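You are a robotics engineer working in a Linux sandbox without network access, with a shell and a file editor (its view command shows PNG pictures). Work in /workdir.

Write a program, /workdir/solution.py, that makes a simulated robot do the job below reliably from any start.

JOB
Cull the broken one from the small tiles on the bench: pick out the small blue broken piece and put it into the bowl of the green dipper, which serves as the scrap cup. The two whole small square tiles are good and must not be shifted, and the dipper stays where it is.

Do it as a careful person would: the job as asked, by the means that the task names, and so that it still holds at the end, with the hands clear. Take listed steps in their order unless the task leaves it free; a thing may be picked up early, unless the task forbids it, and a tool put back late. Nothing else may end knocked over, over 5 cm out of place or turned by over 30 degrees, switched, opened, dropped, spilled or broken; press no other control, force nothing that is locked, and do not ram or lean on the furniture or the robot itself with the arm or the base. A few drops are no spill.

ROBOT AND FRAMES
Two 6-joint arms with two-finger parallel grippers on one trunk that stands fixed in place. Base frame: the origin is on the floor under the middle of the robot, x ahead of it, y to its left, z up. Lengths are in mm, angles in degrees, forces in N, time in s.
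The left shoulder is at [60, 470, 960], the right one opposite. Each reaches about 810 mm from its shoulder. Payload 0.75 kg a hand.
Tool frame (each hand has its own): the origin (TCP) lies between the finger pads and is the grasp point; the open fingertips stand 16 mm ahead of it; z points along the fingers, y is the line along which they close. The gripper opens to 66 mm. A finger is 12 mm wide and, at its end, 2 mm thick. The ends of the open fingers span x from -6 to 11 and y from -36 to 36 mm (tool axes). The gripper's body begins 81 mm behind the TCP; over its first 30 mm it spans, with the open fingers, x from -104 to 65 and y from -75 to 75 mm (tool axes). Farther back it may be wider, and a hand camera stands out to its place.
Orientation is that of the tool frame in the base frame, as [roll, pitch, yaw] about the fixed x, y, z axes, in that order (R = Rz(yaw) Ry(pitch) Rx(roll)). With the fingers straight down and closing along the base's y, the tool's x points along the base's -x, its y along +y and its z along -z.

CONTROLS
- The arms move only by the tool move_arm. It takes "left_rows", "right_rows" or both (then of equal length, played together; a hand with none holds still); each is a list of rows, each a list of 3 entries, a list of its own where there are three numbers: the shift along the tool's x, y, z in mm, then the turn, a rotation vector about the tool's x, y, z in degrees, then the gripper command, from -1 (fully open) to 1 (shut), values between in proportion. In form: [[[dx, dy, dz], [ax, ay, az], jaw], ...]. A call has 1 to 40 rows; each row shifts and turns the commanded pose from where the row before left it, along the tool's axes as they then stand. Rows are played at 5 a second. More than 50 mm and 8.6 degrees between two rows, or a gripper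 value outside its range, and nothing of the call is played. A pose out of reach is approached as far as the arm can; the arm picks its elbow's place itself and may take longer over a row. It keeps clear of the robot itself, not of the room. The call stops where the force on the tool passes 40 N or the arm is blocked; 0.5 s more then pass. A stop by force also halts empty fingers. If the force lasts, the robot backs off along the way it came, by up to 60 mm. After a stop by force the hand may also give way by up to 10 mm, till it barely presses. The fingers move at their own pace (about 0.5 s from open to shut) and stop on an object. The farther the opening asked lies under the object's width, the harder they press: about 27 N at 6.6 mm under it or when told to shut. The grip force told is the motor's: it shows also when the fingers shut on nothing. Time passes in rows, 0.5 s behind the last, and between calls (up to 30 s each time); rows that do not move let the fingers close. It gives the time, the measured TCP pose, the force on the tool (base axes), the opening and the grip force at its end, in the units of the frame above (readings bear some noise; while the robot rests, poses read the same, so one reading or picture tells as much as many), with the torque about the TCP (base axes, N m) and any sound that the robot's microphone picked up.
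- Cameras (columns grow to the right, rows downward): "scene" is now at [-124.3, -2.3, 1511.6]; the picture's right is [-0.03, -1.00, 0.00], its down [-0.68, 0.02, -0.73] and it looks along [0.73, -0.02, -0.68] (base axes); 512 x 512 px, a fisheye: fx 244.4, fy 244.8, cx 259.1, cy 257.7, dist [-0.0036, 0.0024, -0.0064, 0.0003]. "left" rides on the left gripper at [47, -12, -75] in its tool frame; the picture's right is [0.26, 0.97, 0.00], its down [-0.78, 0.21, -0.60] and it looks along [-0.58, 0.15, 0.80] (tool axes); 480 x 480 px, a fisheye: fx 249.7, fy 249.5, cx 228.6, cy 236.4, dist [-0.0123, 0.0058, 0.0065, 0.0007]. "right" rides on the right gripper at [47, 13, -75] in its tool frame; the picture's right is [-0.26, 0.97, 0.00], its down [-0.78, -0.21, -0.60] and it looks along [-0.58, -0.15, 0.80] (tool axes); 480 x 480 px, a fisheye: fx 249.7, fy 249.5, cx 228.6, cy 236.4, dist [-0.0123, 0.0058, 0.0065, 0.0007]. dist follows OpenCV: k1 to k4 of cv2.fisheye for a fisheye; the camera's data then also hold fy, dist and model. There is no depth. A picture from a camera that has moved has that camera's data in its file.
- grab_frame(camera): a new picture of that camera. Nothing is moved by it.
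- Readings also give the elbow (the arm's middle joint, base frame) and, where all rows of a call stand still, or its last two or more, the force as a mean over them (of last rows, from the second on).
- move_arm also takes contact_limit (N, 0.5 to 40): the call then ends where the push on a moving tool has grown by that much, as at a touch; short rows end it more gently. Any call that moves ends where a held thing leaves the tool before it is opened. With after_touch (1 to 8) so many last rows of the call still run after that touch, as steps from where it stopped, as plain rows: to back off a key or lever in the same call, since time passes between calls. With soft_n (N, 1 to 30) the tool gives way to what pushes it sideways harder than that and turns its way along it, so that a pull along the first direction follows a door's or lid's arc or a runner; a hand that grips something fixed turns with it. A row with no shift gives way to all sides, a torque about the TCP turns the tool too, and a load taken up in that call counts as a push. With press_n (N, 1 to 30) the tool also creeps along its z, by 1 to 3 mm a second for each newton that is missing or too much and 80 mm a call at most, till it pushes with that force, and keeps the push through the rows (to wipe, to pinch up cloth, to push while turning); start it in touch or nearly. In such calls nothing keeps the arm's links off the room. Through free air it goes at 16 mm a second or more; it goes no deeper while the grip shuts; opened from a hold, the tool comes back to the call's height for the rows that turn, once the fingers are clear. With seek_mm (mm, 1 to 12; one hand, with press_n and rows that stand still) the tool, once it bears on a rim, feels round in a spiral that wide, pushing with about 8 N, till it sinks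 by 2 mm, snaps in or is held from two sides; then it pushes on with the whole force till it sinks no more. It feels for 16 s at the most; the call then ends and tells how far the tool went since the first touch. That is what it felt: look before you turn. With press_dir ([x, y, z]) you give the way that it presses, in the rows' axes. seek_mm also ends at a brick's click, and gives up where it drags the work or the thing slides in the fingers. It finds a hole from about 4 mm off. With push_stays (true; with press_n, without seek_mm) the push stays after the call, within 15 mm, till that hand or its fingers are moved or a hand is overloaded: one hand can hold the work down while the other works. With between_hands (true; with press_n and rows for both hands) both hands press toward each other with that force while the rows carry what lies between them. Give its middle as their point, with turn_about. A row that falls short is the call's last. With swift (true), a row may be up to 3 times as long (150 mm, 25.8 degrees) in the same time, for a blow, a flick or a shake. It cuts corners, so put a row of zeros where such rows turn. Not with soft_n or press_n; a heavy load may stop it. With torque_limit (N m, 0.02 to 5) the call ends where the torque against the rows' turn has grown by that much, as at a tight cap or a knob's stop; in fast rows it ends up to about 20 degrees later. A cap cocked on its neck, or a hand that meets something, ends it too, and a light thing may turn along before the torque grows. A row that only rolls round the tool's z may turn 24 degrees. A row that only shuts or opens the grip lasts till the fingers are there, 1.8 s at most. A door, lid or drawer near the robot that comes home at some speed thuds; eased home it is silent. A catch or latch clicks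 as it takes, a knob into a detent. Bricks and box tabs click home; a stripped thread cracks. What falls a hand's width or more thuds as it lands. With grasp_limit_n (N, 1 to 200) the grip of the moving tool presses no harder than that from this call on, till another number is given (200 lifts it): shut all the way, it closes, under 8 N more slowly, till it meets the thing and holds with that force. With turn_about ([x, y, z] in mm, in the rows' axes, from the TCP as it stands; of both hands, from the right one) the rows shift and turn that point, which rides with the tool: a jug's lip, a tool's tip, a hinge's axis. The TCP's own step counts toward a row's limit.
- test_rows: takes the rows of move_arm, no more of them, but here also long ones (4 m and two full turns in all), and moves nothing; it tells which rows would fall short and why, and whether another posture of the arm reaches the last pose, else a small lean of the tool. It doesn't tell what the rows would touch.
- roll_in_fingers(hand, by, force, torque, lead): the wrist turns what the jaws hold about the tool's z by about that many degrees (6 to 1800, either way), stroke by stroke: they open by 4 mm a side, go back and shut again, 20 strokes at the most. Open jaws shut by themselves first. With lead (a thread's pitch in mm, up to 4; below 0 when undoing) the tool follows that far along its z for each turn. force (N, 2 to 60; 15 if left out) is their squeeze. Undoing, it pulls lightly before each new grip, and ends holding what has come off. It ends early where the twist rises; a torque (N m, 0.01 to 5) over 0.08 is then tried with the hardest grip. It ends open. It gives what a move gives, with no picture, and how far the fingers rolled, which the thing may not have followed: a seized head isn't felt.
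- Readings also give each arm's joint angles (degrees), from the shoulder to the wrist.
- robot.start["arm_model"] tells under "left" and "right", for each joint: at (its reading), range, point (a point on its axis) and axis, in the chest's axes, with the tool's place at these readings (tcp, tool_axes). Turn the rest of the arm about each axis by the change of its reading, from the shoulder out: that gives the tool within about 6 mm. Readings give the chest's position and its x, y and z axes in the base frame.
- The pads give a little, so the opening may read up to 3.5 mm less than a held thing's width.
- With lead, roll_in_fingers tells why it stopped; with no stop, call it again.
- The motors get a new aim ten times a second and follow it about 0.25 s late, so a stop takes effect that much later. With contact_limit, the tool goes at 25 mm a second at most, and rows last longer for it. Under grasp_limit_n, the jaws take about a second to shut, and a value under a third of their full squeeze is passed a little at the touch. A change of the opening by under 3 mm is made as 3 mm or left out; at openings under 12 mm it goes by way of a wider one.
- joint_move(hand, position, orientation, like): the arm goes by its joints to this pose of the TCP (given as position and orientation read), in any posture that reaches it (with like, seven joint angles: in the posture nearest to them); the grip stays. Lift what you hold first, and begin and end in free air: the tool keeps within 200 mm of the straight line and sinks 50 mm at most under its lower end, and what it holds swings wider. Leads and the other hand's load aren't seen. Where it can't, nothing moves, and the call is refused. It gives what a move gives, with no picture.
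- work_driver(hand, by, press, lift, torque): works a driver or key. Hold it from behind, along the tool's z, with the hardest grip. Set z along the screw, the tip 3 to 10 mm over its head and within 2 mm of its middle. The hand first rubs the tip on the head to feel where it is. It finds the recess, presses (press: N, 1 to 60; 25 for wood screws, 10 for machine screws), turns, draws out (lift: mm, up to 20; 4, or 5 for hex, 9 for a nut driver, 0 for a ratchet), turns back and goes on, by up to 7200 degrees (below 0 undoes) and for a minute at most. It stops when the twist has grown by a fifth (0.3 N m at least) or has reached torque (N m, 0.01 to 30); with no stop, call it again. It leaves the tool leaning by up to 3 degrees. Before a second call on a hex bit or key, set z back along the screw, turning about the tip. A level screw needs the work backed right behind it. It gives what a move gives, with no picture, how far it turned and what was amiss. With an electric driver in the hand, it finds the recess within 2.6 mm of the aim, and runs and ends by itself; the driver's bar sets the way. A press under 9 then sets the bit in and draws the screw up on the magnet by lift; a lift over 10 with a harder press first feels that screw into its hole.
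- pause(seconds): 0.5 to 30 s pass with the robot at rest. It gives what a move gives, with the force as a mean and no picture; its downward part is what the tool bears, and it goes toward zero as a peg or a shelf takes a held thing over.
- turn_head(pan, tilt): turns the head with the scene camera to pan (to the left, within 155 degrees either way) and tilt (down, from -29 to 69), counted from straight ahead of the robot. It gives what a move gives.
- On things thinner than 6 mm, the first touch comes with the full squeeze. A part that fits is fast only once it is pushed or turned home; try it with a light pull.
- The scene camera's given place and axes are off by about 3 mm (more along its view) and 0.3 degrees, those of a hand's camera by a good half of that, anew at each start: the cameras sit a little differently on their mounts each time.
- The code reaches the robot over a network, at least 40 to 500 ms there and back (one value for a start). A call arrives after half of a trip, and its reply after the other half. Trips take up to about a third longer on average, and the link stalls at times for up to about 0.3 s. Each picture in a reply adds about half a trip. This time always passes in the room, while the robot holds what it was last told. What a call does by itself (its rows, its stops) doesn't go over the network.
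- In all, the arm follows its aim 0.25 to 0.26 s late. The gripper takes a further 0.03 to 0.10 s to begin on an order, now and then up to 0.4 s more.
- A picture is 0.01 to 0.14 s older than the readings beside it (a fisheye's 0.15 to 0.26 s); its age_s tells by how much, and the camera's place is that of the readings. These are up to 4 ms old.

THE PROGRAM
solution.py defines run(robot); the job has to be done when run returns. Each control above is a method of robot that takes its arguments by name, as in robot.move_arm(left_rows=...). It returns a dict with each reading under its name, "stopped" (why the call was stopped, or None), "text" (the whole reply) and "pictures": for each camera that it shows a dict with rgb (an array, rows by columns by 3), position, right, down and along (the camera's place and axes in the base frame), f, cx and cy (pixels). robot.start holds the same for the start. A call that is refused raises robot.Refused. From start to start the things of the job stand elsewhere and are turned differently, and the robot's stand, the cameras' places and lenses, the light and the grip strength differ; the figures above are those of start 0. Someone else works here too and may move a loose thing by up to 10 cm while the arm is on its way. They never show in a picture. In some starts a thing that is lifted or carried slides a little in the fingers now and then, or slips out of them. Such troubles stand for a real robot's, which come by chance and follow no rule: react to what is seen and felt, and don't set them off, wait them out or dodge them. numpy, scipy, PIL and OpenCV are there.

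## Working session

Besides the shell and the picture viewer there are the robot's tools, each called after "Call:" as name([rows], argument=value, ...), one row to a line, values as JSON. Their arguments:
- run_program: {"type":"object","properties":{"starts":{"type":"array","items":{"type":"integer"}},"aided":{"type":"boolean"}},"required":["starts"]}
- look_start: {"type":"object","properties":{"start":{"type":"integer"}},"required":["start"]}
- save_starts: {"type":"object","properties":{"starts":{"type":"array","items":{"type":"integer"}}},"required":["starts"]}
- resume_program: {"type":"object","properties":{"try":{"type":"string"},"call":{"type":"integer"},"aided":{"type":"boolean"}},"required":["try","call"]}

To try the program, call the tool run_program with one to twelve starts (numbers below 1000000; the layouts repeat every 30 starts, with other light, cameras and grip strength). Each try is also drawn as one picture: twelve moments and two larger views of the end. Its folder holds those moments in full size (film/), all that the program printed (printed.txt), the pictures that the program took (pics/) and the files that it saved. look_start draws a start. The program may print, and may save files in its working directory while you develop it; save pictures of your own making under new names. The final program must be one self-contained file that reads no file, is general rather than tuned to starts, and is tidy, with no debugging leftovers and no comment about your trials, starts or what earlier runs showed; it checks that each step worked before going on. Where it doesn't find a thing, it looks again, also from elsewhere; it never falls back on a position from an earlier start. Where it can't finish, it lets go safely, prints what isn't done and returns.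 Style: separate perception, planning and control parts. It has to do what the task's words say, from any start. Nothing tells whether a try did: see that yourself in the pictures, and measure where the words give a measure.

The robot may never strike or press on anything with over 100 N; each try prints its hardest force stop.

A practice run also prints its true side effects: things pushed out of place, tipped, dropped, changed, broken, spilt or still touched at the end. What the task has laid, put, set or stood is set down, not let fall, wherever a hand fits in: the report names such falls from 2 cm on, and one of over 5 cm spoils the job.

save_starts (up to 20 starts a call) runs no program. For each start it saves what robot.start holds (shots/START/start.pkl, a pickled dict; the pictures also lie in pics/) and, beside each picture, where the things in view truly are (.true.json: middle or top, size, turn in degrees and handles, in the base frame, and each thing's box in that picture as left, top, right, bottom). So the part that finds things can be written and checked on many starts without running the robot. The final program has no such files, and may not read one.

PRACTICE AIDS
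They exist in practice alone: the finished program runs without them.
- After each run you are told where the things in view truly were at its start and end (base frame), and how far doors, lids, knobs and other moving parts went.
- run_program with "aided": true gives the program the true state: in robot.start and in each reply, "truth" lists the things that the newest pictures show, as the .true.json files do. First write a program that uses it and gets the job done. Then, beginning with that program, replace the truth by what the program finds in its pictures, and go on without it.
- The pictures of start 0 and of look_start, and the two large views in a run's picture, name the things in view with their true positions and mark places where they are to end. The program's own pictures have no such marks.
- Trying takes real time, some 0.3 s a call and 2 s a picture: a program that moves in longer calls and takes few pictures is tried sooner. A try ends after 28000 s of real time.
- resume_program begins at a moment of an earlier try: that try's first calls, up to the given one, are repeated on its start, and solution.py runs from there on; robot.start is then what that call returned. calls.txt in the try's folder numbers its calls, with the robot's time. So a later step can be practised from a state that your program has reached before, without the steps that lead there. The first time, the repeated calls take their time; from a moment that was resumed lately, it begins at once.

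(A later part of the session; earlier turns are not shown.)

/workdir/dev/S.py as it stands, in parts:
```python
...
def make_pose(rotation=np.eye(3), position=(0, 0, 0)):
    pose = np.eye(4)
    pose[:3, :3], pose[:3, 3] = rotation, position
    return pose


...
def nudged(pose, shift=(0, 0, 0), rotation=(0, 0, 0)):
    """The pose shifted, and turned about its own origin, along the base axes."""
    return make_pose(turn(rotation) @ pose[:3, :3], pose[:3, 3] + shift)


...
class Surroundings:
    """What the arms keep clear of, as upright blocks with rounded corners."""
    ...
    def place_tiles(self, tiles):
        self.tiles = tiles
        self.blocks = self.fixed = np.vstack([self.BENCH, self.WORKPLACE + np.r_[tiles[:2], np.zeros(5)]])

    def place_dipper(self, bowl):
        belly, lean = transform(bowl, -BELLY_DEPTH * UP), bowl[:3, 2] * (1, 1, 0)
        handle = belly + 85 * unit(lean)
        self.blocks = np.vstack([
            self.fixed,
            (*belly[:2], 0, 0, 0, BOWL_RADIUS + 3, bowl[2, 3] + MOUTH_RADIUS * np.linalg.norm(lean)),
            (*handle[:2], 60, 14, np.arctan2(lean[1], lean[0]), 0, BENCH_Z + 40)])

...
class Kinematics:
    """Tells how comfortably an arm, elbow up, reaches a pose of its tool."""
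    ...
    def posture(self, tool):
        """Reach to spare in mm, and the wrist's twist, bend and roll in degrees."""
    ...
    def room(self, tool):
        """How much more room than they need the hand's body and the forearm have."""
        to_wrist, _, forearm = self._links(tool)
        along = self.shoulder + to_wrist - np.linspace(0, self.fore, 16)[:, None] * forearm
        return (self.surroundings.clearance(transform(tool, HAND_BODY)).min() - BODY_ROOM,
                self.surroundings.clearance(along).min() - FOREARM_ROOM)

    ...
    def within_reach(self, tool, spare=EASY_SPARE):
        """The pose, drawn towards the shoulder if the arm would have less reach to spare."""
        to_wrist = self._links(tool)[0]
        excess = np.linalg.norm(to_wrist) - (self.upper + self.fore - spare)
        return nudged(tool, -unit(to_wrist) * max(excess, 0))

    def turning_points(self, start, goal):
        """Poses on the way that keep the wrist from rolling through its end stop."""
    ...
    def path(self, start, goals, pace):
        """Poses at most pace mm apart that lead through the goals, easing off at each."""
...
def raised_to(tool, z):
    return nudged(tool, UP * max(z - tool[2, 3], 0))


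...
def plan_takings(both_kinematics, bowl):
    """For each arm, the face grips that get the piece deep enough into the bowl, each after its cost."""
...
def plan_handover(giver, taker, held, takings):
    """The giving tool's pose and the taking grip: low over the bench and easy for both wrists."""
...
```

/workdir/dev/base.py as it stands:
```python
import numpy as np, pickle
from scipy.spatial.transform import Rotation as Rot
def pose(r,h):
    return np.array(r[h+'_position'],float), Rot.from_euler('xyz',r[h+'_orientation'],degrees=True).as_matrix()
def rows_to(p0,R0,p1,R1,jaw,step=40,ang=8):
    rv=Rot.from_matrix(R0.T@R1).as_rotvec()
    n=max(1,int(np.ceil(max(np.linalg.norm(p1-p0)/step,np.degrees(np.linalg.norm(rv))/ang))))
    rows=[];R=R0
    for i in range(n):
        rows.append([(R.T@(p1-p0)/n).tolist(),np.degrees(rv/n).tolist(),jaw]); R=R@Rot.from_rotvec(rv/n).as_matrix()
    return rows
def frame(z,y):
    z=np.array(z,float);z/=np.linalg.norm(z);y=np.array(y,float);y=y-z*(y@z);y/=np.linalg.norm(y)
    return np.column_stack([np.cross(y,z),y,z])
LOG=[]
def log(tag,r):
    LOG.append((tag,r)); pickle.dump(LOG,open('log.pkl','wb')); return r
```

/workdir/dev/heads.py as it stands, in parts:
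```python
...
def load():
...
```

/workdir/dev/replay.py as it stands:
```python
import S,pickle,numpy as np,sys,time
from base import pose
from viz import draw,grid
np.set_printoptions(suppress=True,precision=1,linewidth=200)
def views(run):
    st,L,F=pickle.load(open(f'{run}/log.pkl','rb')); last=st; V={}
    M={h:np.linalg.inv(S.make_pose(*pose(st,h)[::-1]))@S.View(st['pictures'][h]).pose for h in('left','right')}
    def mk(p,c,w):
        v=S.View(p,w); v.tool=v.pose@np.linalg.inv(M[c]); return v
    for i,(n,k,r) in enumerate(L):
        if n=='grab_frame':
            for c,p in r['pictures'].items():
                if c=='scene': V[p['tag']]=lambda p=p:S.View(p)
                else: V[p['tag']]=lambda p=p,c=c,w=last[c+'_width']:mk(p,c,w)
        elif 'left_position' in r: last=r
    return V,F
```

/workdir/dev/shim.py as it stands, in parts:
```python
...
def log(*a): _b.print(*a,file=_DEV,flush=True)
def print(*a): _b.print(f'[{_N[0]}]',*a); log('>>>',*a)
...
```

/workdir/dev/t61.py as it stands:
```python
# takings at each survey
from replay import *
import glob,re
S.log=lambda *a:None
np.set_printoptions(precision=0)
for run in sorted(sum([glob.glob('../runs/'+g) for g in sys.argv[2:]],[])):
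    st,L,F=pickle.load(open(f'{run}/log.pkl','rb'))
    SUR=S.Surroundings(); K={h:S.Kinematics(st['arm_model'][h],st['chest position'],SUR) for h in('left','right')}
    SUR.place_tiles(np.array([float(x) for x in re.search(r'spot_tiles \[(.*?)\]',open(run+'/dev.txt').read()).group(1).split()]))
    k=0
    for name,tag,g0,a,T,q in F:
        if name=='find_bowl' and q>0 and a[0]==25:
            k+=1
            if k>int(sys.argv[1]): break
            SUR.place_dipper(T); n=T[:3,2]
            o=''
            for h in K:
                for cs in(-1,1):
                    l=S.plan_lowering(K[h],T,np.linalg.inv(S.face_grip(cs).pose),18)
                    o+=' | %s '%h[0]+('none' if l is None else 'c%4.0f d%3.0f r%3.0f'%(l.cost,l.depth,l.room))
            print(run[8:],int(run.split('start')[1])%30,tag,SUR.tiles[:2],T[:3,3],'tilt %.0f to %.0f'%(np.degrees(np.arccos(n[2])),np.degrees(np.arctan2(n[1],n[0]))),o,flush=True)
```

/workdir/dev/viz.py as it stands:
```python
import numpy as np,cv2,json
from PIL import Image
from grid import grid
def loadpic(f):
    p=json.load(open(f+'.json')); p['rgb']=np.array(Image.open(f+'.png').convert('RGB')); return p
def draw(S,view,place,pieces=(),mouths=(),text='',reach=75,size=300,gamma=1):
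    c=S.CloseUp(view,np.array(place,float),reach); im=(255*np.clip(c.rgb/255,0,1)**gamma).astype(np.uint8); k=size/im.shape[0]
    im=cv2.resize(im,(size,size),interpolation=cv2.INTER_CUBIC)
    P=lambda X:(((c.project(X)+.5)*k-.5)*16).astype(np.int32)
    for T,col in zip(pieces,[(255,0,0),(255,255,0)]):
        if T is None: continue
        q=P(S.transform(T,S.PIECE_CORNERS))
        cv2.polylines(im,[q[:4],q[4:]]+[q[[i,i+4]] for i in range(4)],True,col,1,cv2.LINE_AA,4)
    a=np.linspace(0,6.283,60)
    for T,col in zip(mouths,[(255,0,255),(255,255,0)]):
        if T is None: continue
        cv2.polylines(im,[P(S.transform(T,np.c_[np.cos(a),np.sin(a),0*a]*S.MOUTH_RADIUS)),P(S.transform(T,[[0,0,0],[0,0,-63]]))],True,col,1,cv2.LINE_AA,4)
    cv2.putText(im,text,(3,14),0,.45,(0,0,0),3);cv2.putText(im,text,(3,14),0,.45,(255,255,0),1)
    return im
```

```bash
cd /workdir/dev; (time python3 t8.py) 2>&1 | cut -c1-230 > /tmp/t8.txt & (python3 t61.py 1 '01[4-9]_*' '02[0-3]_*' > /tmp/t61.txt 2>&1); wait; cat /tmp/t8.txt; sort -k2,2n /tmp/t61.txt | cut -c1-220
```

```text
0 [ 55. 181.] -95 | c -46 d  3 r  9 lean 25 roll  -72 view 44 along   5 [ 6. 37.] | c -52 d 17 r  7 lean 23 roll -160 view  9 along   2 [ 9. 29.] V 16 -10.0 t9.9
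1 [ 11. 233.] -113 | c -70 d 24 r 11 lean 15 roll  -18 view 47 along   3 [13. 47.] | c -69 d 25 r 10 lean 12 roll  -73 view 31 along   1 [ 0. 39.] V 12 -10.0 t8.1
2 [ -8. 199.] 81 | c -71 d 24 r 11 lean 22 roll    3 view 43 along  -3 [13. 25.] | c -71 d 25 r 10 lean 22 roll    7 view 42 along  -6 [10. 16.] V 16 -11.0 t6.7
3 [-11. 168.] 34 | c -55 d 18 r  9 lean 27 roll   15 view 58 along   4 [17. 29.] | c -56 d 17 r  9 lean 23 roll  148 view  5 along   1 [11. 63.] V 16 -10.0 t7.7
4 [-19. 191.] 68 | c -74 d 25 r 12 lean 16 roll    4 view 31 along  -6 [10. 26.] | c -76 d 27 r 11 lean 12 roll    5 view 33 along  -2 [11. 33.] V 12 -11.0 t5.9
5 [-13. 172.] 172 | c -72 d 25 r 11 lean 22 roll   65 view 39 along  -6 [11. 89.] | c -73 d 25 r 11 lean 23 roll   17 view 30 along  -7 [10. 87.] V 16 -12.0 t8.3
6 [ 43. 206.] -107 | c -68 d 23 r 10 lean 17 roll  -33 view 48 along   4 [12. 41.] | c -65 d 23 r 11 lean 17 roll  143 view 19 along   4 [10. 43.] V 12 -10.0 t8.2
7 [ 27. 211.] -125 | c -66 d 22 r 10 lean 19 roll   -7 view 51 along   2 [16. 28.] | c -65 d 22 r 10 lean 15 roll  -78 view 31 along   1 [ 1. 19.] V 18 16.0 t7.4
8 [ 15. 234.] -62 | c -59 d 15 r  9 lean  9 roll   83 view 40 along   5 [ 7. 19.] | c -58 d 13 r  9 lean  9 roll  -92 view 34 along   5 [ 8. 12.] V 12 -10.0 t6.2
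9 [-22. 200.] 63 | c -74 d 25 r 12 lean 16 roll    3 view 38 along  -3 [12. 26.] | c -74 d 26 r 11 lean 14 roll    6 view 38 along  -3 [12. 25.] V 12 -10.0 t5.3
10 [ -3. 214.] -52 | c -58 d 14 r  9 lean  9 roll   85 view 41 along   5 [ 8. 46.] | c -57 d 19 r  8 lean 13 roll -145 view  5 along   3 [10. 23.] V 12 -10.0 t5.9
11 [ 36. 172.] 95 | c -71 d 23 r 11 lean 23 roll    0 view 40 along  -4 [10.  0.] | c -71 d 25 r 10 lean 22 roll    0 view 40 along  -4 [ 7. -0.] V 16 -11.0 t3.9
12 [ 13. 189.] 116 | c -74 d 26 r 12 lean 17 roll  -72 view 32 along  -6 [ 9. 20.] | c -75 d 26 r 12 lean 18 roll    2 view 32 along  -6 [ 7. 28.] V 16 -12.0 t4.9
13 [ 26. 214.] -136 | c -63 d 21 r 10 lean 24 roll   -4 view 53 along   2 [16. 31.] | c -62 d 20 r 10 lean 21 roll -145 view  4 along  -1 [ 9. 16.] V 20 -11.0 t5.3
14 [ -4. 218.] -45 | c -49 d  5 r  9 lean 17 roll   84 view 40 along   7 [ 8. 43.] | c -53 d 21 r  6 lean 19 roll -159 view  8 along   5 [5. 3.] V 18 16.0 t6.1
15 [-26. 190.] 76 | c -72 d 24 r 11 lean 21 roll    3 view 40 along  -4 [12. 18.] | c -73 d 26 r 10 lean 21 roll    6 view 39 along  -6 [10. 11.] V 16 -11.0 t5.5
16 [ 52. 237.] -100 | c -59 d 18 r 10 lean 22 roll  -26 view 55 along   5 [17. 38.] | c -61 d 19 r 10 lean 17 roll -159 view  1 along  -0 [ 1. 20.] V 18 16.0 t5.5
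17 [ 29. 203.] 105 | c -74 d 25 r 12 lean 19 roll    3 view 33 along  -7 [ 8. 11.] | c -75 d 26 r 11 lean 17 roll    2 view 34 along  -5 [ 8. 10.] V 16 -12.0 t4.2
18 [ -3. 153.] 110 | c -74 d 24 r 12 lean 20 roll    2 view 33 along  -8 [ 7. 47.] | c -75 d 26 r 11 lean 19 roll    2 view 33 along  -6 [ 7. 44.] V 16 -11.0 t4.9
19 [  4. 243.] -65 | c -71 d 25 r 10 lean  5 roll   80 view 39 along   3 [ 6. 33.] | c -71 d 25 r 10 lean  3 roll  -94 view 31 along   3 [ 7. 28.] V 7 -10.0 t6.6
20 [-21. 188.] -74 | c -59 d 15 r  9 lean 11 roll   87 view 40 along   5 [ 5. 74.] | c -59 d 15 r  9 lean 10 roll  -87 view 36 along   5 [ 6. 66.] V 12 -10.0 t5.3
21 [-26. 152.] 84 | c -73 d 24 r 12 lean 20 roll    4 view 35 along  -7 [ 9. 26.] | c -75 d 27 r 11 lean 18 roll    4 view 36 along  -5 [ 9. 25.] V 16 -12.0 t4.7
22 [ -6. 183.] -44 | c -49 d  5 r  9 lean 16 roll   80 view 38 along   6 [ 9. 75.] | c -55 d 20 r  7 lean 17 roll -159 view  6 along   4 [ 8. 32.] V 16 -12.0 t7.3
23 [-17. 242.] -4 | c -57 d 15 r  8 lean 17 roll   59 view 50 along   7 [10. 12.] | c -59 d 19 r  8 lean 13 roll  150 view  5 along   3 [10. 48.] V 12 -10.0 t7.5
24 [ 10. 182.] 59 | c -69 d 23 r 11 lean 20 roll    4 view 46 along   0 [14. 22.] | c -68 d 22 r 10 lean 22 roll    8 view 45 along  -4 [14. 10.] V 16 -12.0 t6.7
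25 [  5. 144.] -177 | c -66 d 22 r 10 lean 33 roll   -0 view 44 along  -6 [10. 96.] | c -65 d 21 r 10 lean 34 roll    0 view 44 along  -7 [10. 97.] V 20 -14.0 t4.9
26 [-17. 267.] -90 | c -73 d 25 r 11 lean  8 roll  -29 view 43 along   2 [12. 40.] | c -73 d 26 r 11 lean  5 roll  -73 view 30 along   2 [ 6. 33.] V 10 -9.0 t6.4
27 [  3. 184.] -79 | c -42 d  4 r  8 lean 25 roll   90 view 45 along   6 [ 3. 55.] | c -47 d 20 r  5 lean 22 roll -160 view 11 along   6 [ 6. 25.] V 16 -10.0 t7.8
28 [ 28. 186.] -132 | c -55 d 16 r 10 lean 30 roll   -1 view 57 along   2 [20. 67.] | c -56 d 16 r 10 lean 27 roll -148 view  4 along  -0 [15. 43.] V 23 12.0 t6.2
29 [ -8. 200.] 54 | c -74 d 26 r 12 lean 14 roll    4 view 34 along  -4 [11. 19.] | c -75 d 26 r 11 lean 12 roll    6 view 35 along  -2 [12. 22.] V 12 -11.0 t7.5

real	3m11.575s
user	3m8.585s
sys	0m0.096s
                       ~~~~^^^^^^^^^^^^^^^^^^^^^^^
    st,L,F=pickle.load(open(f'{run}/log.pkl','rb'))
  File "/workdir/dev/t61.py", line 7, in <module>
014_start90 0 10l [ 502. -130.] [557.  56. 920.] tilt 24 to -87  | l c -43 d  2 r  8 | l c -47 d 14 r  7 | r c -43 d 10 r 11 | r c -46 d 11 r 10
015_start180 0 10l [ 498. -128.] [560.  56. 918.] tilt 24 to -87  | l c -42 d  2 r  8 | l c -46 d 13 r  7 | r c -42 d 10 r 11 | r c -45 d 10 r 10
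FileNotFoundError: [Errno 2] No such file or directory: '../runs/016_start187/log.pkl'
Traceback (most recent call last):
014_start91 1 10l [ 502. -130.] [509. 106. 921.] tilt 21 to -101  | l c -69 d 23 r 10 | l c -68 d 25 r  9 | r c -42 d 10 r 11 | r c -44 d 11 r 10
015_start182 2 10l [ 554. -130.] [538.  69. 923.] tilt 20 to 97  | l c -72 d 24 r 12 | l c -74 d 26 r 10 | r c  -4 d-12 r  5 | r c -19 d -1 r  5
014_start93 3 10l [ 552. -126.] [541.  39. 923.] tilt 17 to 43  | l c -59 d 19 r 10 | l c -59 d 19 r 10 | r c -14 d-12 r  6 | r c -26 d -1 r  6
015_start184 4 10l [ 456. -132.] [421.  66. 923.] tilt 22 to 70  | l c -74 d 25 r 12 | l c -76 d 27 r 11 | r c -34 d -2 r  7 | r c -38 d 13 r  5
015_start187 7 10l [ 454. -180.] [475.  32. 922.] tilt 19 to -107  | l c -63 d 18 r 10 | l c -63 d 19 r 10 | r c -71 d 23 r 11 | r c -71 d 24 r 10
015_start189 9 10l [ 500. -126.] [472.  72. 924.] tilt 20 to 77  | l c -74 d 25 r 12 | l c -76 d 27 r 11 | r c -23 d-12 r  8 | r c -32 d  3 r  6
015_start191 11 10r [ 452. -180.] [479. -10. 926.] tilt 21 to 107  | l c -73 d 24 r 12 | l c -74 d 26 r 11 | r c -55 d 12 r  9 | r c -57 d 19 r  8
014_start163 13 10r [ 506. -182.] [531.  27. 918.] tilt 19 to -130  | l c -59 d 19 r 10 | l c -59 d 18 r 10 | r c -64 d 20 r 11 | r c -63 d 19 r 10
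015_start193 13 10r [ 504. -184.] [527.  28. 919.] tilt 20 to -129  | l c -59 d 19 r 10 | l c -59 d 19 r 10 | r c -65 d 20 r 11 | r c -64 d 19 r 11
015_start195 15 10r [ 504. -180.] [465.   7. 925.] tilt 20 to 81  | l c -73 d 24 r 12 | l c -74 d 26 r 10 | r c -48 d  3 r  9 | r c -53 d 22 r  6
015_start197 17 10l [ 506. -130.] [520.  70. 923.] tilt 22 to 108  | l c -74 d 25 r 12 | l c -75 d 26 r 11 | r c -16 d-11 r  7 | r c -28 d -1 r  7
014_start168 18 10l [ 502. -126.] [493.  32. 915.] tilt 19 to 116  | l c -74 d 25 r 12 | l c -76 d 26 r 11 | r c -46 d  2 r 10 | r c -51 d 13 r  9
015_start199 19 10l [ 456. -126.] [453. 110. 924.] tilt 19 to -50  | l c -71 d 25 r 10 | l c -70 d 25 r 11 | r c -43 d 10 r 10 | r c -48 d 10 r 10
015_start201 21 10r [ 460. -182.] [431. -33. 920.] tilt 25 to 101  | l c -74 d 25 r 12 | l c -75 d 25 r 12 | r c -63 d 20 r 10 | r c -64 d 20 r 10
014_start83 23 10l [ 554. -122.] [535. 112. 919.] tilt 19 to 4  | l c -60 d 15 r 10 | l c -62 d 17 r 10 | r c  36 d-14 r  1 | r c  11 d -2 r  2
014_start84 24 10l [ 502. -132.] [505.  49. 923.] tilt 24 to 69  | l c -71 d 24 r 11 | l c -72 d 25 r 10 | r c -12 d-12 r  5 | r c -23 d -2 r  6
014_start85 25 10r [ 552. -136.] [553.  23. 923.] tilt 34 to 169  | l c -68 d 22 r 12 | l c -70 d 25 r 10 | r c -56 d 17 r 10 | r c -55 d 16 r 10
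014_start86 26 10l [ 510. -132.] [484. 131. 925.] tilt 20 to -81  | l c -72 d 24 r 11 | l c -72 d 26 r 10 | r c -35 d -1 r 10 | r c -39 d  7 r 10
015_start206 26 10l [ 506. -128.] [484. 131. 920.] tilt 20 to -82  | l c -72 d 24 r 11 | l c -72 d 26 r 11 | r c -36 d -0 r 10 | r c -40 d  8 r 10
014_start147 27 10r [ 506. -182.] [499.  -1. 921.] tilt 22 to -61  | l c -38 d  4 r  6 | l c -42 d 14 r  5 | r c -66 d 22 r 10 | r c -64 d 20 r 10
014_start88 28 10l [ 550. -132.] [575.  52. 926.] tilt 16 to -121  | l c -51 d 13 r 10 | l c -55 d 15 r  9 | r c -37 d -0 r 11 | r c -41 d  9 r 10
014_start89 29 10l [ 462. -130.] [438.  62. 928.] tilt 22 to 72  | l c -74 d 25 r 12 | l c -75 d 27 r 11 | r c -31 d -4 r  7 | r c -36 d 10 r  5
```

```bash
cd /workdir/dev; sed -i "s|^    st,L,F=pickle.load(open(f'{run}/log.pkl','rb'))|    if not __import__('os').path.exists(run+'/log.pkl'): continue\n    st,L,F=pickle.load(open(f'{run}/log.pkl','rb'))|" t61.py; cat ../runs/023_start314/printed.txt | cut -c1-200; grep -v '^ *peak\|^ *green' ../runs/023_start314/dev.txt | cut -c1-190 | head -150
```

```text
[53] Setback: the piece had to be laid down, to be taken another way.
[90] Setback: the piece had to be laid down, to be taken another way.
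[123] Setback: the left arm has no clear way.
[131] Setback: the left arm has no clear way.
[139] Setback: the left arm has no clear way.
[153] Setback: the piece had to be laid down, to be taken another way.
[189] Setback: the left arm has no clear way.
[197] Setback: the left arm has no clear way.
[205] Setback: the left arm has no clear way.
[220] Setback: the piece had to be laid down, to be taken another way.
[258] Setback: the left arm has no clear way.
[266] Setback: the left arm has no clear way.
[274] Not done: the broken piece is not in the dipper's bowl.
 1 t=2.6 right n=10 [281.4, -266.5, 1137.8] F [10.0, 10.1, 8.1] w 66.0 0.1 T0.3 q [ 42  -9  85   0 104  42]   
 2 t=5.8 left n=13 [281.7, 268.9, 1136.4] F [7.9, -9.5, 6.1] w 66.0 0.0 T-0.0 q [ 42 -10  86   0 104  42]   
   [4s] spot_tiles [ 506. -180.  882.]
   [6s] spot_bowl [502.  46. 920.]
 7 t=13.0 left n=18 [387.5, 37.9, 1017.9] F [1.6, -0.9, 6.1] w 66.0 0.1 T2.9 q [ 55  17  81  -7  52 -16]   
 9 t=16.1 left n=12 [520.3, 87.7, 1055.3] F [-19.9, 16.1, -10.0] w 66.0 0.1 T-3.3 q [ 39  30  53   3  67 -36]   
        tilt 24 to -29
   [10l] find_bowl q=1.00 (array([490. ,  50.8, 917.2]), array([-11.6,   5.2,  -2.8])) [11.9 21.2  0. ]
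 11 t=28.1 left n=21 [282.4, 266.8, 1139.4] F [11.0, -9.2, 7.4] w 66.0 0.0 T-0.0 q [ 42  -9  85   1 104  42]   
   [13s] spot_piece [ 508. -174.  891.]
 14 t=34.4 right n=21 [487.7, -186.1, 980.6] F [3.6, 2.2, 6.9] w 66.0 0.0 T3.1 q [ 34  21  78   0  66 -57]   
   [15r] find_resting_piece q=0.90 (array([ 500.1, -169.5,  890.8]), array([-7.9,  4.5, -0.2])) 
 16 t=46.5 right n=23 [501.9, -172.1, 979.9] F [15.3, 8.9, 6.8] w 66.0 0.1 T2.9 q [  33   35   53    2   88 -152]   
 17 t=47.6 right n=3 [501.7, -172.1, 979.7] F [14.4, 8.4, 5.1] w 66.0 0.1 T2.0 q [  33   35   54    2   88 -152]   
 18 t=50.0 right n=9 [504.7, -170.5, 950.8] F [6.1, 3.5, 7.3] w 66.0 0.0 T3.6 q [  33   36   57    2   83 -152]   
 19 t=51.6 right n=5 [503.3, -171.7, 943.8] F [9.9, 6.3, 6.4] w 66.0 0.0 T3.2 q [  33   36   59    2   82 -152]   
 20 t=52.9 right n=4 [501.9, -172.0, 943.7] F [0.8, 0.2, 0.0] w 66.0 0.0 T-0.2 q [  33   36   59    2   83 -152]   
 21 t=54.3 right n=4 [503.7, -171.4, 950.2] F [-20.3, -11.9, -6.5] w 66.0 0.1 T-3.3 q [  33   36   58    2   83 -152]   
   [22r] track_resting_piece q=0.93 (array([ 498.6, -171.4,  890.6]), array([-1.5, -1.9, -0.2])) [ 0.6 -3.5 -0.4]
      gap 45 miss [ 7.8 -4.4 -0.7]
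 23 t=56.9 right n=6 [499.8, -176.4, 943.1] F [21.6, 14.1, 2.4] w 66.0 0.1 T1.4 q [  33   32   66    1   75 -152]   
 24 t=58.2 right n=4 [496.2, -172.7, 948.5] F [18.8, 11.9, 0.8] w 66.0 0.1 T0.6 q [  34   31   67    1   75 -151]   
 25 t=60.2 right n=7 [495.9, -173.4, 946.5] F [-1.6, 0.6, 2.1] w 66.0 0.0 T0.9 q [  34   31   67    0   74 -151]   
 26 t=61.5 right n=4 [496.6, -175.5, 948.2] F [-20.0, -13.3, -4.8] w 66.0 0.0 T-2.4 q [  34   31   67    0   75 -151]   
   [27r] track_resting_piece q=0.95 (array([ 498.5, -172. ,  890.5]), array([-0.1, -0.5, -0.1])) [ 0.3 -0.9 -0.4]
      gap 45 miss [ 0.3 -1.4  0.4]
 28 t=64.5 right n=7 [500.7, -172.6, 934.8] F [4.7, 3.6, 6.9] w 66.0 0.0 T3.5 q [  34   32   68    0   73 -151]   
 29 t=65.8 right n=4 [500.1, -173.1, 926.6] F [-4.1, -1.7, 2.0] w 66.0 0.0 T1.3 q [  34   32   68    0   72 -151]   
 30 t=67.4 right n=5 [499.3, -173.6, 925.3] F [1.2, 0.7, 1.7] w 66.0 0.1 T0.8 q [  34   33   68    0   72 -151]   
 31 t=69.2 right n=6 [498.9, -173.8, 925.7] F [6.6, 4.2, -5.2] w 66.0 0.0 T-2.4 q [  34   33   68    0   72 -151]   
   [32r] track_resting_piece q=0.97 (array([ 498.6, -173.3,  890.9]), array([ 0.1, -1.3,  0.4])) [ 0.1  0.8 -0. ]
      gap 25 miss [ 0.3 -2.7  3.3]
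 33 t=72.2 right n=8 [501.0, -174.9, 918.1] F [4.6, 4.9, 6.4] w 66.0 0.1 T3.3 q [  34   33   69    1   71 -152]   
 34 t=73.8 right n=5 [501.2, -174.7, 915.1] F [-1.3, -1.7, 4.4] w 66.0 0.1 T1.9 q [  34   33   69    1   71 -152]   
 35 t=75.1 right n=4 [501.1, -174.6, 914.9] F [-4.6, -3.4, 2.9] w 66.0 0.1 T1.2 q [  34   33   69    1   71 -152]   
 36 t=76.7 right n=5 [499.1, -173.5, 913.9] F [-18.0, -13.7, -4.1] w 66.0 0.0 T-2.9 q [  34   33   69    1   71 -152]   
   [37r] track_resting_piece q=0.98 (array([ 498.4, -174.3,  890.4]), array([-0.2, -1. , -0.6])) [-0.3  0.2 -0. ]
      gap 12 miss [-0.2 -3.4  1.7]
 38 t=78.8 right n=4 [501.0, -172.3, 908.9] F [-11.2, -7.9, -1.1] w 66.0 0.1 T-1.0 q [  34   34   69    0   70 -151]   
 39 t=80.2 right n=4 [500.8, -172.5, 905.9] F [-9.6, -6.2, 1.3] w 66.0 0.0 T-0.1 q [  34   34   69    0   70 -151]   
 40 t=81.5 right n=4 [501.7, -171.8, 905.6] F [3.3, 1.8, 4.6] w 66.0 0.0 T2.3 q [  34   34   69    0   70 -151]   
 41 t=82.9 right n=4 [502.2, -171.7, 904.0] F [-1.0, 0.6, 5.3] w 66.0 0.0 T2.5 q [  34   34   69    0   70 -151]   
   [42r] track_resting_piece q=1.00 (array([ 497.7, -174.7,  889.6]), array([-0.6, -0.3, -0.8])) [ 0.2  0.1 -0.2]
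      gap 0 miss [ 2.2 -4.4 -0.5]
 43 t=85.2 right n=3 [502.2, -171.8, 903.5] F [0.6, 0.9, 6.7] w 48.8 22.9 T3.2 q [  34   35   69    1   70 -152]   
 44 t=87.5 right n=9 [496.3, -173.1, 951.6] F [-2.4, -1.9, -10.7] w 48.8 23.2 T-5.3 q [  34   32   64    0   78 -151]   
   [45r] track_held_piece q=0.93 (array([ 491.2, -173.2,  937.6]), array([-0.4, -2.9,  0. ])) [ 0.5 -0.2 -0.3]
 46 t=108.7 right n=27 [481.2, -273.6, 922.2] F [4.8, 1.0, 5.1] w 48.8 22.6 T2.2 q [ 27  24  82  -4  74 -81]   
 47 t=110.6 right n=7 [482.0, -274.0, 894.0] F [3.9, 3.3, 5.3] w 48.8 23.2 T2.4 q [ 26  26  85  -4  69 -81]   
 48 t=112.2 right n=5 [481.4, -275.1, 882.2] F [3.9, 3.0, 5.3] w 48.8 23.4 T2.5 q [ 26  27  86  -4  67 -81]   
 49 t=113.6 right n=4 [481.4, -275.2, 878.8] F [4.0, 1.8, 5.1] w 48.8 22.8 T2.4 q [ 26  27  86  -4  67 -80]   
 50 t=114.9 right n=4 [481.5, -275.2, 876.5] F [3.8, 3.1, 5.0] w 48.8 22.8 T2.4 q [ 26  28  86  -4  66 -80]   
 51 t=116.3 right n=3 [481.6, -275.7, 876.1] F [-1.0, -0.7, 3.2] w 66.0 0.0 T1.3 q [ 26  28  86  -4  66 -80]   
 52 t=119.1 right n=11 [481.8, -273.2, 936.8] F [-3.3, -2.3, -9.0] w 66.0 0.0 T-3.9 q [ 27  24  80  -4  77 -81]   
 53 t=125.0 right n=27 [281.3, -269.4, 1137.7] F [6.8, 4.4, 0.3] w 66.0 0.1 T-0.9 q [ 42 -10  86   0 104  42]   
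>>> Setback: the piece had to be laid down, to be taken another way.
   [55s] spot_bowl [502.  46. 920.]
 56 t=130.8 right n=19 [388.2, 60.5, 1022.1] F [-10.6, -19.7, -4.8] w 66.0 0.0 T-2.0 q [60 29 64 -9 48 14]   
 58 t=133.7 right n=11 [500.9, -37.0, 1007.8] F [-4.8, -4.8, -8.4] w 66.0 0.2 T-4.5 q [ 43  29  67   7  47 -10]   
        tilt 27 to -42
   [59r] find_bowl q=0.83 (array([492.5,  43.9, 926.5]), array([-9.1, -1.7,  6.5])) [17.9 19.9  0. ]
      blue 0
      blue 0
 60 t=149.3 right n=18 [283.9, -267.3, 1138.7] F [10.3, 10.0, 8.2] w 66.0 0.0 T0.3 q [ 42  -9  85   0 104  42]   
   [62s] spot_piece [ 466. -256.  891.]
 63 t=155.6 right n=21 [446.5, -265.3, 983.7] F [2.5, 1.3, 6.8] w 66.0 0.0 T2.5 q [ 28   6  98   0  60 -63]   
   [64r] find_resting_piece q=0.90 (array([ 479. , -263.7,  857.9]), array([ 13. ,  -7.7, -33.1])) 
 65 t=166.6 right n=22 [446.0, -291.5, 956.6] F [3.6, 1.2, 7.8] w 66.0 0.1 T3.0 q [ 23   2 110   5  45  11]   
 66 t=167.7 right n=3 [445.8, -291.5, 956.2] F [2.5, 0.2, 6.1] w 66.0 0.0 T2.2 q [ 23   2 110   5  45  11]   
 67 t=170.1 right n=9 [456.8, -286.1, 915.9] F [3.6, 0.8, 7.0] w 66.0 0.1 T2.8 q [ 23   8 112   6  38  10]   
 68 t=171.9 right n=6 [455.2, -286.4, 916.3] F [15.4, 5.5, -2.3] w 66.0 0.0 T-0.5 q [ 23   8 112   6  38  10]   
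   [69r] track_resting_piece q=0.97 (array([ 483.1, -271.8,  861.2]), array([ 4.2, -8.2,  3.3])) [-0.4  5.7  0. ]
      gap 45 miss [10.2  7.2  4.3]
 70 t=174.8 right n=7 [460.6, -293.7, 920.0] F [-14.7, -4.8, -2.5] w 66.0 0.1 T-1.4 q [ 21  10 106   8  47   8]   
 71 t=176.2 right n=4 [465.1, -292.5, 920.4] F [-15.4, -4.8, -2.7] w 66.0 0.0 T-1.5 q [ 21  11 104   8  48   8]   
   [72r] track_resting_piece q=0.97 (array([ 483.7, -269.4,  860.5]), array([ 0.6,  2.4, -0.7])) [ 1.4 -1.8 -0.2]
      gap 45 miss [-1.2 -0.4 -0.2]
 73 t=178.8 right n=6 [472.9, -287.1, 905.2] F [4.2, 1.9, 7.5] w 66.0 0.1 T3.3 q [ 21  13 106   9  42   8]   
 74 t=180.2 right n=4 [468.6, -287.4, 900.2] F [0.0, 0.8, 4.1] w 66.0 0.2 T1.9 q [ 21  13 107   9  42   7]   
   [75r] track_resting_piece q=0.97 (array([ 483.8, -270.8,  860.4]), array([ 0.1, -1.3, -0.1])) [-0.5 -0.2 -0.4]
      gap 25 miss [0.1 1.9 1. ]
 76 t=182.8 right n=5 [470.9, -287.1, 888.9] F [-2.9, -0.5, 4.0] w 66.0 0.1 T1.2 q [ 21  14 107  10  40   6]   
 77 t=184.2 right n=4 [472.3, -286.6, 887.5] F [-1.2, -0.3, 4.5] w 66.0 0.1 T1.6 q [ 21  15 108  10  40   6]   
   [78r] track_resting_piece q=0.97 (array([ 483.8, -272.3,  860.4]), array([ 0. , -1.5,  0. ])) [-0.3  0.1 -0.1]
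      gap 12 miss [0.1 0.8 1.6]
 79 t=186.4 right n=4 [473.2, -286.5, 879.3] F [-8.5, -2.5, 2.9] w 66.0 0.0 T0.2 q [ 21  16 108  10  39   6]   
 80 t=187.8 right n=4 [474.5, -286.2, 878.7] F [-5.1, -1.5, 3.6] w 66.0 0.0 T0.8 q [ 21  16 108  10  39   6]   
 81 t=189.2 right n=4 [474.8, -286.0, 875.6] F [-6.3, -1.8, 3.3] w 66.0 0.1 T0.5 q [ 21  16 107  10  38   6]   
   [82r] track_resting_piece q=0.97 (array([ 484. , -273.1,  860.6]), array([ 0.2, -0.8,  0.2])) [-0. -0. -0.]
      gap 0 miss [ 1.  -0.2  1.8]
 83 t=191.5 right n=3 [475.3, -285.6, 875.8] F [-1.8, -0.6, 4.6] w 43.6 23.0 T1.5 q [ 21  16 107  10  38   6]   
 84 t=193.7 right n=8 [467.9, -287.4, 930.3] F [-0.8, -1.5, -10.9] w 43.6 22.3 T-4.6 q [ 21  10 104   8  47   9]   
   [85r] track_held_piece q=0.94 (array([ 478.3, -278. ,  914.7]), array([0.6, 0.9, 0.1])) [-2.7 -0.2  1.3]
 86 t=215.6 right n=27 [470.9, -73.4, 933.0] F [-28.3, -23.3, -8.6] w 43.6 22.4 T-5.5 q [42 52 32  7 96 72]   
 87 t=217.8 right n=8 [468.5, -73.0, 891.1] F [30.2, 25.5, 0.9] w 43.6 22.8 T2.9 q [42 52 39  8 90 72]   
 88 t=219.1 right n=3 [468.3, -72.9, 892.1] F [9.4, 8.2, -3.5] w 66.0 0.0 T-0.8 q [42 52 39  7 90 71]   
 89 t=222.1 right n=12 [467.6, -82.6, 939.5] F [2.8, 2.8, -1.7] w 66.0 0.1 T-0.5 q [ 41  52  30   8 100  72]   
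 90 t=226.3 right n=18 [283.0, -264.7, 1137.7] F [11.0, 9.2, 8.6] w 66.0 0.0 T0.4 q [ 42  -9  85   0 104  43]   
>>> Setback: the piece had to be laid down, to be taken another way.
   [92s] spot_bowl [502.  46. 920.]
 93 t=231.8 right n=18 [390.8, 53.1, 1032.1] F [-10.8, -20.0, -4.9] w 66.0 0.0 T-1.8 q [60 28 64 -9 49 14]   
 95 t=234.7 right n=11 [502.6, -43.1, 1019.3] F [-5.1, -5.5, -8.4] w 66.0 0.0 T-4.4 q [ 42  28  66   6  48 -10]   
        tilt 27 to -42
   [96r] find_bowl q=0.88 (array([492.4,  45.4, 927.6]), array([-9.3, -0.3,  7.6])) [17.9 19.7  0. ]
      blue 0
      blue 0
 97 t=249.4 right n=17 [282.4, -267.1, 1139.2] F [10.3, 9.7, 8.2] w 66.0 0.1 T0.3 q [ 42  -9  85   0 104  42]   
   [99s] spot_piece [460. -66. 891.]
 100 t=255.6 right n=21 [446.0, -78.8, 984.1] F [2.9, 4.9, 7.2] w 66.0 0.0 T3.5 q [ 46  29  65   0  71 -45]   
   [101r] find_resting_piece q=0.90 (array([466.6, -59.5, 861.5]), array([  6.6,   6.5, -29.5])) 
 102 t=266.6 right n=22 [283.9, -265.7, 1139.4] F [9.3, 10.0, 6.3] w 66.0 0.0 T-0.2 q [ 42  -9  85   0 104  42]   
 103 t=271.5 left n=21 [432.8, -18.5, 984.8] F [3.8, -4.8, 7.2] w 66.0 0.1 T3.9 q [ 53  37  53   0  64 -40]   
   [104l] find_resting_piece q=0.84 (array([466.1, -63.9, 850. ]), array([ -0.5,  -4.4, -11.5])) 
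 105 t=282.1 left n=21 [406.0, -52.2, 943.7] F [2.8, -4.9, 5.7] w 66.0 0.1 T3.4 q [ 64  40  60 -31  56  52]   
 106 t=283.3 left n=3 [405.8, -51.9, 943.1] F [1.9, -3.4, 5.6] w 66.0 0.0 T3.3 q [ 64  40  60 -31  56  52]   
 107 t=285.8 left n=10 [421.1, -57.9, 899.3] F [-11.1, 22.7, 0.3] w 66.0 0.0 T-1.6 q [ 63  46  58 -32  53  53]   
 108 t=288.0 left n=8 [425.1, -59.1, 902.3] F [-1.1, -0.7, -6.2] w 66.0 0.0 T-4.2 q [ 63  46  57 -32  53  53]   
 109 t=289.6 left n=5 [425.4, -59.1, 903.6] F [-1.4, 3.2, -8.4] w 66.0 0.0 T-5.4 q [ 63  46  57 -32  53  53]   
 110 t=291.1 left n=5 [425.8, -59.2, 907.3] F [8.9, -16.7, -5.1] w 66.0 0.1 T-2.1 q [ 63  45  57 -32  53  53]   
   [111l] track_resting_piece q=1.00 (array([477.3, -58.6, 849.8]), array([11.2,  5.3, -0.2])) [1.3 0.2 1.4]
      gap 45 miss [ 5.8 -6.7 -6.9]
 112 t=294.5 left n=10 [445.4, -58.7, 892.4] F [-14.3, 27.2, -0.9] w 66.0 0.0 T-2.4 q [ 61  50  50 -31  56  50]   
 113 t=296.1 left n=5 [447.1, -59.9, 888.7] F [-15.2, 27.2, -1.7] w 66.0 0.1 T-3.0 q [ 61  51  48 -30  57  49]   
   [114l] track_resting_piece q=0.98 (array([476.3, -59.9, 851.2]), array([-1. , -1.3,  1.4])) [-0.3  0.3 -0. ]
      gap 25 miss [1.5 0.5 1.7]
 115 t=298.7 left n=6 [453.8, -62.4, 880.1] F [-15.6, 28.0, 0.5] w 66.0 0.1 T-2.0 q [ 61  54  46 -30  57  49]   
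   [116l] track_resting_piece q=0.95 (array([476.6, -60.3, 851.8]), array([ 0.3, -0.4,  0.5])) [ 0.1 -0.1 -0.1]
      gap 12 miss [ 1.5  0.4 -0. ]
 117 t=301.1 left n=5 [459.0, -64.6, 874.8] F [-17.0, 28.2, -0.4] w 66.0 0.2 T-2.8 q [ 60  56  43 -30  57  48]   
 118 t=302.7 left n=5 [461.4, -65.3, 872.8] F [-17.2, 29.1, -0.9] w 66.0 0.1 T-3.3 q [ 60  56  42 -29  58  47]   
 119 t=304.2 left n=5 [461.7, -65.4, 870.9] F [-14.3, 25.7, 0.2] w 66.0 0.2 T-2.4 q [ 60  56  42 -29  58  47]   
   [120l] track_resting_piece q=0.96 (array([476.6, -60.7, 852.2]), array([ 0. , -0.4,  0.4])) [-0.3 -0.1 -0.5]
      gap 0 miss [ 0.5 -0.3  0.9]
 121 t=306.3 left n=3 [463.1, -64.9, 871.1] F [-10.9, 20.9, 1.9] w 42.9 22.9 T-0.6 q [ 60  57  42 -29  58  48]   
 122 t=308.7 left n=9 [458.4, -64.2, 910.6] F [0.7, 2.5, -9.9] w 43.2 23.0 T-6.4 q [ 60  56  36 -27  65  43]   
   [123l] track_held_piece q=1.00 (array([471.1, -64.9, 892.1]), array([-0.7, -1.7,  0.3])) [-4.3  1.3  0.6]
>>> Setback: the left arm has no clear way.
 124 t=312.8 left n=10 [442.8, -40.3, 1034.3] F [17.4, -29.4, 5.9] w 43.2 23.0 T1.4 q [ 61  47  29 -25  78  37]   
   [126s] spot_bowl [492.  30. 920.]
 127 t=317.6 left n=15 [377.6, 35.3, 1002.5] F [11.3, -19.9, 2.2] w 43.2 23.3 T-0.1 q [ 56  18  81  -7  53 -16]   
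 129 t=321.6 left n=16 [510.6, 89.6, 1062.0] F [-20.8, 15.5, -11.5] w 43.2 22.6 T-3.9 q [ 39  28  55   3  68 -36]   
        tilt 24 to -29
   [130l] find_bowl q=0.96 (array([491.5,  50.8, 915.5]), array([-0.1, 20.9, -4.5])) [11.8 21.1  0. ]
   [131l] track_held_piece q=1.00 (array([ 521.6,   83. , 1043.3]), array([-0.2, -0.1, -0.1])) [-0.2 -0.5 -0.6]
>>> Setback: the left arm has no clear way.
 132 t=334.1 left n=3 [511.2, 89.9, 1071.2] F [-20.8, 17.7, -12.2] w 42.9 22.6 T-3.9 q [ 39  28  53   3  69 -36]   
   [134s] spot_bowl [502.  46. 920.]
 135 t=338.7 left n=14 [419.4, 2.5, 1033.8] F [-18.7, 25.8, -12.9] w 42.9 22.9 T-5.0 q [54 37 41 -3 82  9]   
 137 t=343.2 left n=19 [520.3, 111.8, 1039.2] F [-22.8, 15.9, -9.9] w 42.9 23.2 T-3.9 q [37 35 44  3 82 -7]   
        tilt 24 to -29
```

```bash
cd /workdir/dev; (python3 t61.py 1 '01[6-9]_*'  > /tmp/t61b.txt 2>&1) & (python3 t61.py 1 '02[0-3]_*' > /tmp/t61c.txt 2>&1); wait; cat /tmp/t61.txt /tmp/t61b.txt /tmp/t61c.txt | grep start | awk '$2==0||$2==8||$2==10||$2==14||$2==20||$2==22||$2==27||$2==28||$2==23||$2==16' | sort -k2,2n | cut -c1-220
```

```text
014_start90 0 10l [ 502. -130.] [557.  56. 920.] tilt 24 to -87  | l c -43 d  2 r  8 | l c -47 d 14 r  7 | r c -43 d 10 r 11 | r c -46 d 11 r 10
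015_start180 0 10l [ 498. -128.] [560.  56. 918.] tilt 24 to -87  | l c -42 d  2 r  8 | l c -46 d 13 r  7 | r c -42 d 10 r 11 | r c -45 d 10 r 10
021_start270 0 10l [ 510. -126.] [558.  56. 919.] tilt 24 to -87  | l c -42 d  2 r  9 | l c -47 d 14 r  7 | r c -43 d 10 r 11 | r c -45 d 10 r 11
022_start300 0 10l [ 506. -128.] [557.  57. 915.] tilt 24 to -87  | l c -42 d  2 r  8 | l c -42 d  1 r  8 | r c -44 d 11 r 11 | r c -46 d 11 r 10
022_start308 8 10l [ 452. -178.] [461.  59. 922.] tilt 22 to -42  | l c -57 d 13 r  9 | l c -57 d 20 r  8 | r c -55 d 16 r 10 | r c -56 d 16 r 10
021_start280 10 10l [ 506. -130.] [491.  84. 922.] tilt 21 to -30  | l c -58 d 14 r  9 | l c -57 d 19 r  8 | r c -35 d -3 r  9 | r c -41 d  7 r  8
022_start310 10 10l [ 494. -124.] [491.  83. 922.] tilt 22 to -29  | l c -57 d 14 r  9 | l c -57 d 19 r  7 | r c -35 d -3 r  9 | r c -41 d  6 r  8
023_start314 14 10l [ 506. -180.] [490.  51. 917.] tilt 24 to -29  | l c -49 d  6 r  9 | l c -54 d 22 r  6 | r c -43 d  0 r 10 | r c -49 d 10 r  9
021_start286 16 10l [ 508. -128.] [553. 114. 921.] tilt 23 to -92  | l c -56 d 14 r  9 | l c -58 d 19 r  9 | r c -22 d -3 r 10 | r c -24 d  6 r 10
023_start316 16 10l [ 498. -130.] [554. 113. 921.] tilt 24 to -92  | l c -56 d 14 r  9 | l c -58 d 19 r  9 | r c -22 d -3 r 10 | r c -22 d  2 r 10
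021_start290 20 10l [ 502. -128.] [476.  51. 927.] tilt 19 to -55  | l c -58 d 14 r  9 | l c -58 d 14 r  9 | r c -57 d 16 r 11 | r c -57 d 16 r 10
014_start83 23 10l [ 554. -122.] [535. 112. 919.] tilt 19 to 4  | l c -60 d 15 r 10 | l c -62 d 17 r 10 | r c  36 d-14 r  1 | r c  11 d -2 r  2
014_start147 27 10r [ 506. -182.] [499.  -1. 921.] tilt 22 to -61  | l c -38 d  4 r  6 | l c -42 d 14 r  5 | r c -66 d 22 r 10 | r c -64 d 20 r 10
014_start88 28 10l [ 550. -132.] [575.  52. 926.] tilt 16 to -121  | l c -51 d 13 r 10 | l c -55 d 15 r  9 | r c -37 d -0 r 11 | r c -41 d  9 r 10
```

```bash
cd /workdir/dev; cat replay.py; cat > t62.py <<'E'
from replay import *
import glob,re
S.log=lambda *a:None
np.set_printoptions(precision=0,suppress=True,linewidth=200)
run='../runs/023_start314'
st,L,F=pickle.load(open(f'{run}/log.pkl','rb'))
SUR=S.Surroundings(); K={h:S.Kinematics(st['arm_model'][h],st['chest position'],SUR) for h in('left','right')}
SUR.place_tiles(np.array([506,-180,882.]))
def pose(r,h): return S.make_pose(S.Rotation.from_euler('xyz',r[h+'_orientation'],degrees=True).as_matrix(),r[h+'_position'])
B=None
for name,tag,g0,a,T,q in F:
    if name=='find_bowl' and q>0 and a[0]==25: B=T; SUR.place_dipper(B)
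    if name=='track_held_piece' and tag in('123l','131l','189l'):
        n=int(tag[:-1]); tool=pose(L[n-2][2],'left'); held=np.linalg.inv(tool)@T
        tk=S.plan_takings([K['right'],K['left']],B)
        print(tag,[len(x) for x in tk]); np.set_printoptions(precision=2); print(held); np.set_printoptions(precision=0)
        if not tk[0]: continue
        giving,grip=S.plan_handover(K['left'],K['right'],held,tk[0])
        print(giving[:3,3],np.round(K['left'].posture(giving)),np.round(K['left'].room(giving)),'from',np.round(K['left'].posture(tool)),np.round(K['left'].room(tool)))
        k=K['left']; goal=S.nudged(giving,S.UP*15)
        for z in np.arange(1020,1200,25):
            first,last=(k.within_reach(S.raised_to(e,z)) for e in(tool,goal))
            stops=[first,*k.turning_points(first,last),last]
            print(z,len(stops),np.array([k.room(p) for p in k.path(stops[0],stops[1:],25)]).T[1], np.array([k.room(p) for p in k.path(stops[0],stops[1:],25)]).T[0].min())
E
python3 t62.py
```

```text
import S,pickle,numpy as np,sys,time
from base import pose
from viz import draw,grid
np.set_printoptions(suppress=True,precision=1,linewidth=200)
def views(run):
    st,L,F=pickle.load(open(f'{run}/log.pkl','rb')); last=st; V={}
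    M={h:np.linalg.inv(S.make_pose(*pose(st,h)[::-1]))@S.View(st['pictures'][h]).pose for h in('left','right')}
    def mk(p,c,w):
        v=S.View(p,w); v.tool=v.pose@np.linalg.inv(M[c]); return v
    for i,(n,k,r) in enumerate(L):
        if n=='grab_frame':
            for c,p in r['pictures'].items():
                if c=='scene': V[p['tag']]=lambda p=p:S.View(p)
                else: V[p['tag']]=lambda p=p,c=c,w=last[c+'_width']:mk(p,c,w)
        elif 'left_position' in r: last=r
    return V,F
123l [2, 0]
[[ 0.77 -0.05 -0.63  0.89]
 [-0.   -1.    0.08  2.39]
 [-0.63 -0.06 -0.77 22.28]
 [ 0.    0.    0.    1.  ]]
[ 507.   70. 1000.] [ 53. -77.  80. 114.] [-18. -30.] from [ 14.  27.  65. -43.] [ -3. 110.]
1020 3 [140. 132. 121. 105.  87.  69.  54.  40.  28.  17.   5.  -7. -20. -30. -38. -42. -40. -40. -37. -30.] -15.30922958185377
1045 3 [147. 140. 130. 116.  99.  83.  66.  53.  42.  33.  22.  11.  -0. -10. -17. -22. -24. -24. -23. -22.] -11.173423003889585
1070 3 [156. 149. 140. 127. 111.  94.  79.  68.  58.  49.  38.  27.  16.   7.  -0.  -5.  -8.  -9. -11.] -8.412040376111765
1095 3 [164. 158. 150. 138. 122. 107.  93.  83.  75.  66.  57.  47.  38.  29.  21.  14.   9.   6.   2.] -4.556968245178709
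1120 3 [173. 168. 161. 148. 134. 120. 108.  99.  91.  83.  75.  66.  57.  49.  40.  33.  27.  22.  17.] -2.724518638249428
1145 3 [181. 178. 170. 159. 146. 133. 123. 114. 107. 100.  92.  84.  75.  66.  58.  50.  44.  38.  33.] 12.87959748189487
1170 3 [190. 186. 179. 170. 158. 147. 137. 129. 122. 116. 109. 101.  92.  83.  75.  68.  61.  55.  49.] 31.423095934615354
1195 3 [199. 195. 189. 180. 170. 160. 151. 143. 137. 132. 125. 117. 109. 100.  91.  84.  77.  71.  64.] 49.79142822529647Traceback (most recent call last):
  File "/workdir/dev/t62.py", line 14, in <module>
    n=int(tag[:-1]); tool=pose(L[n-2][2],'left'); held=np.linalg.inv(tool)@T
                          ~~~~^^^^^^^^^^^^^^^^^^
  File "/workdir/dev/t62.py", line 9, in pose
    def pose(r,h): return S.make_pose(S.Rotation.from_euler('xyz',r[h+'_orientation'],degrees=True).as_matrix(),r[h+'_position'])
                                                                  ~^^^^^^^^^^^^^^^^^^
KeyError: 'left_orientation'
```

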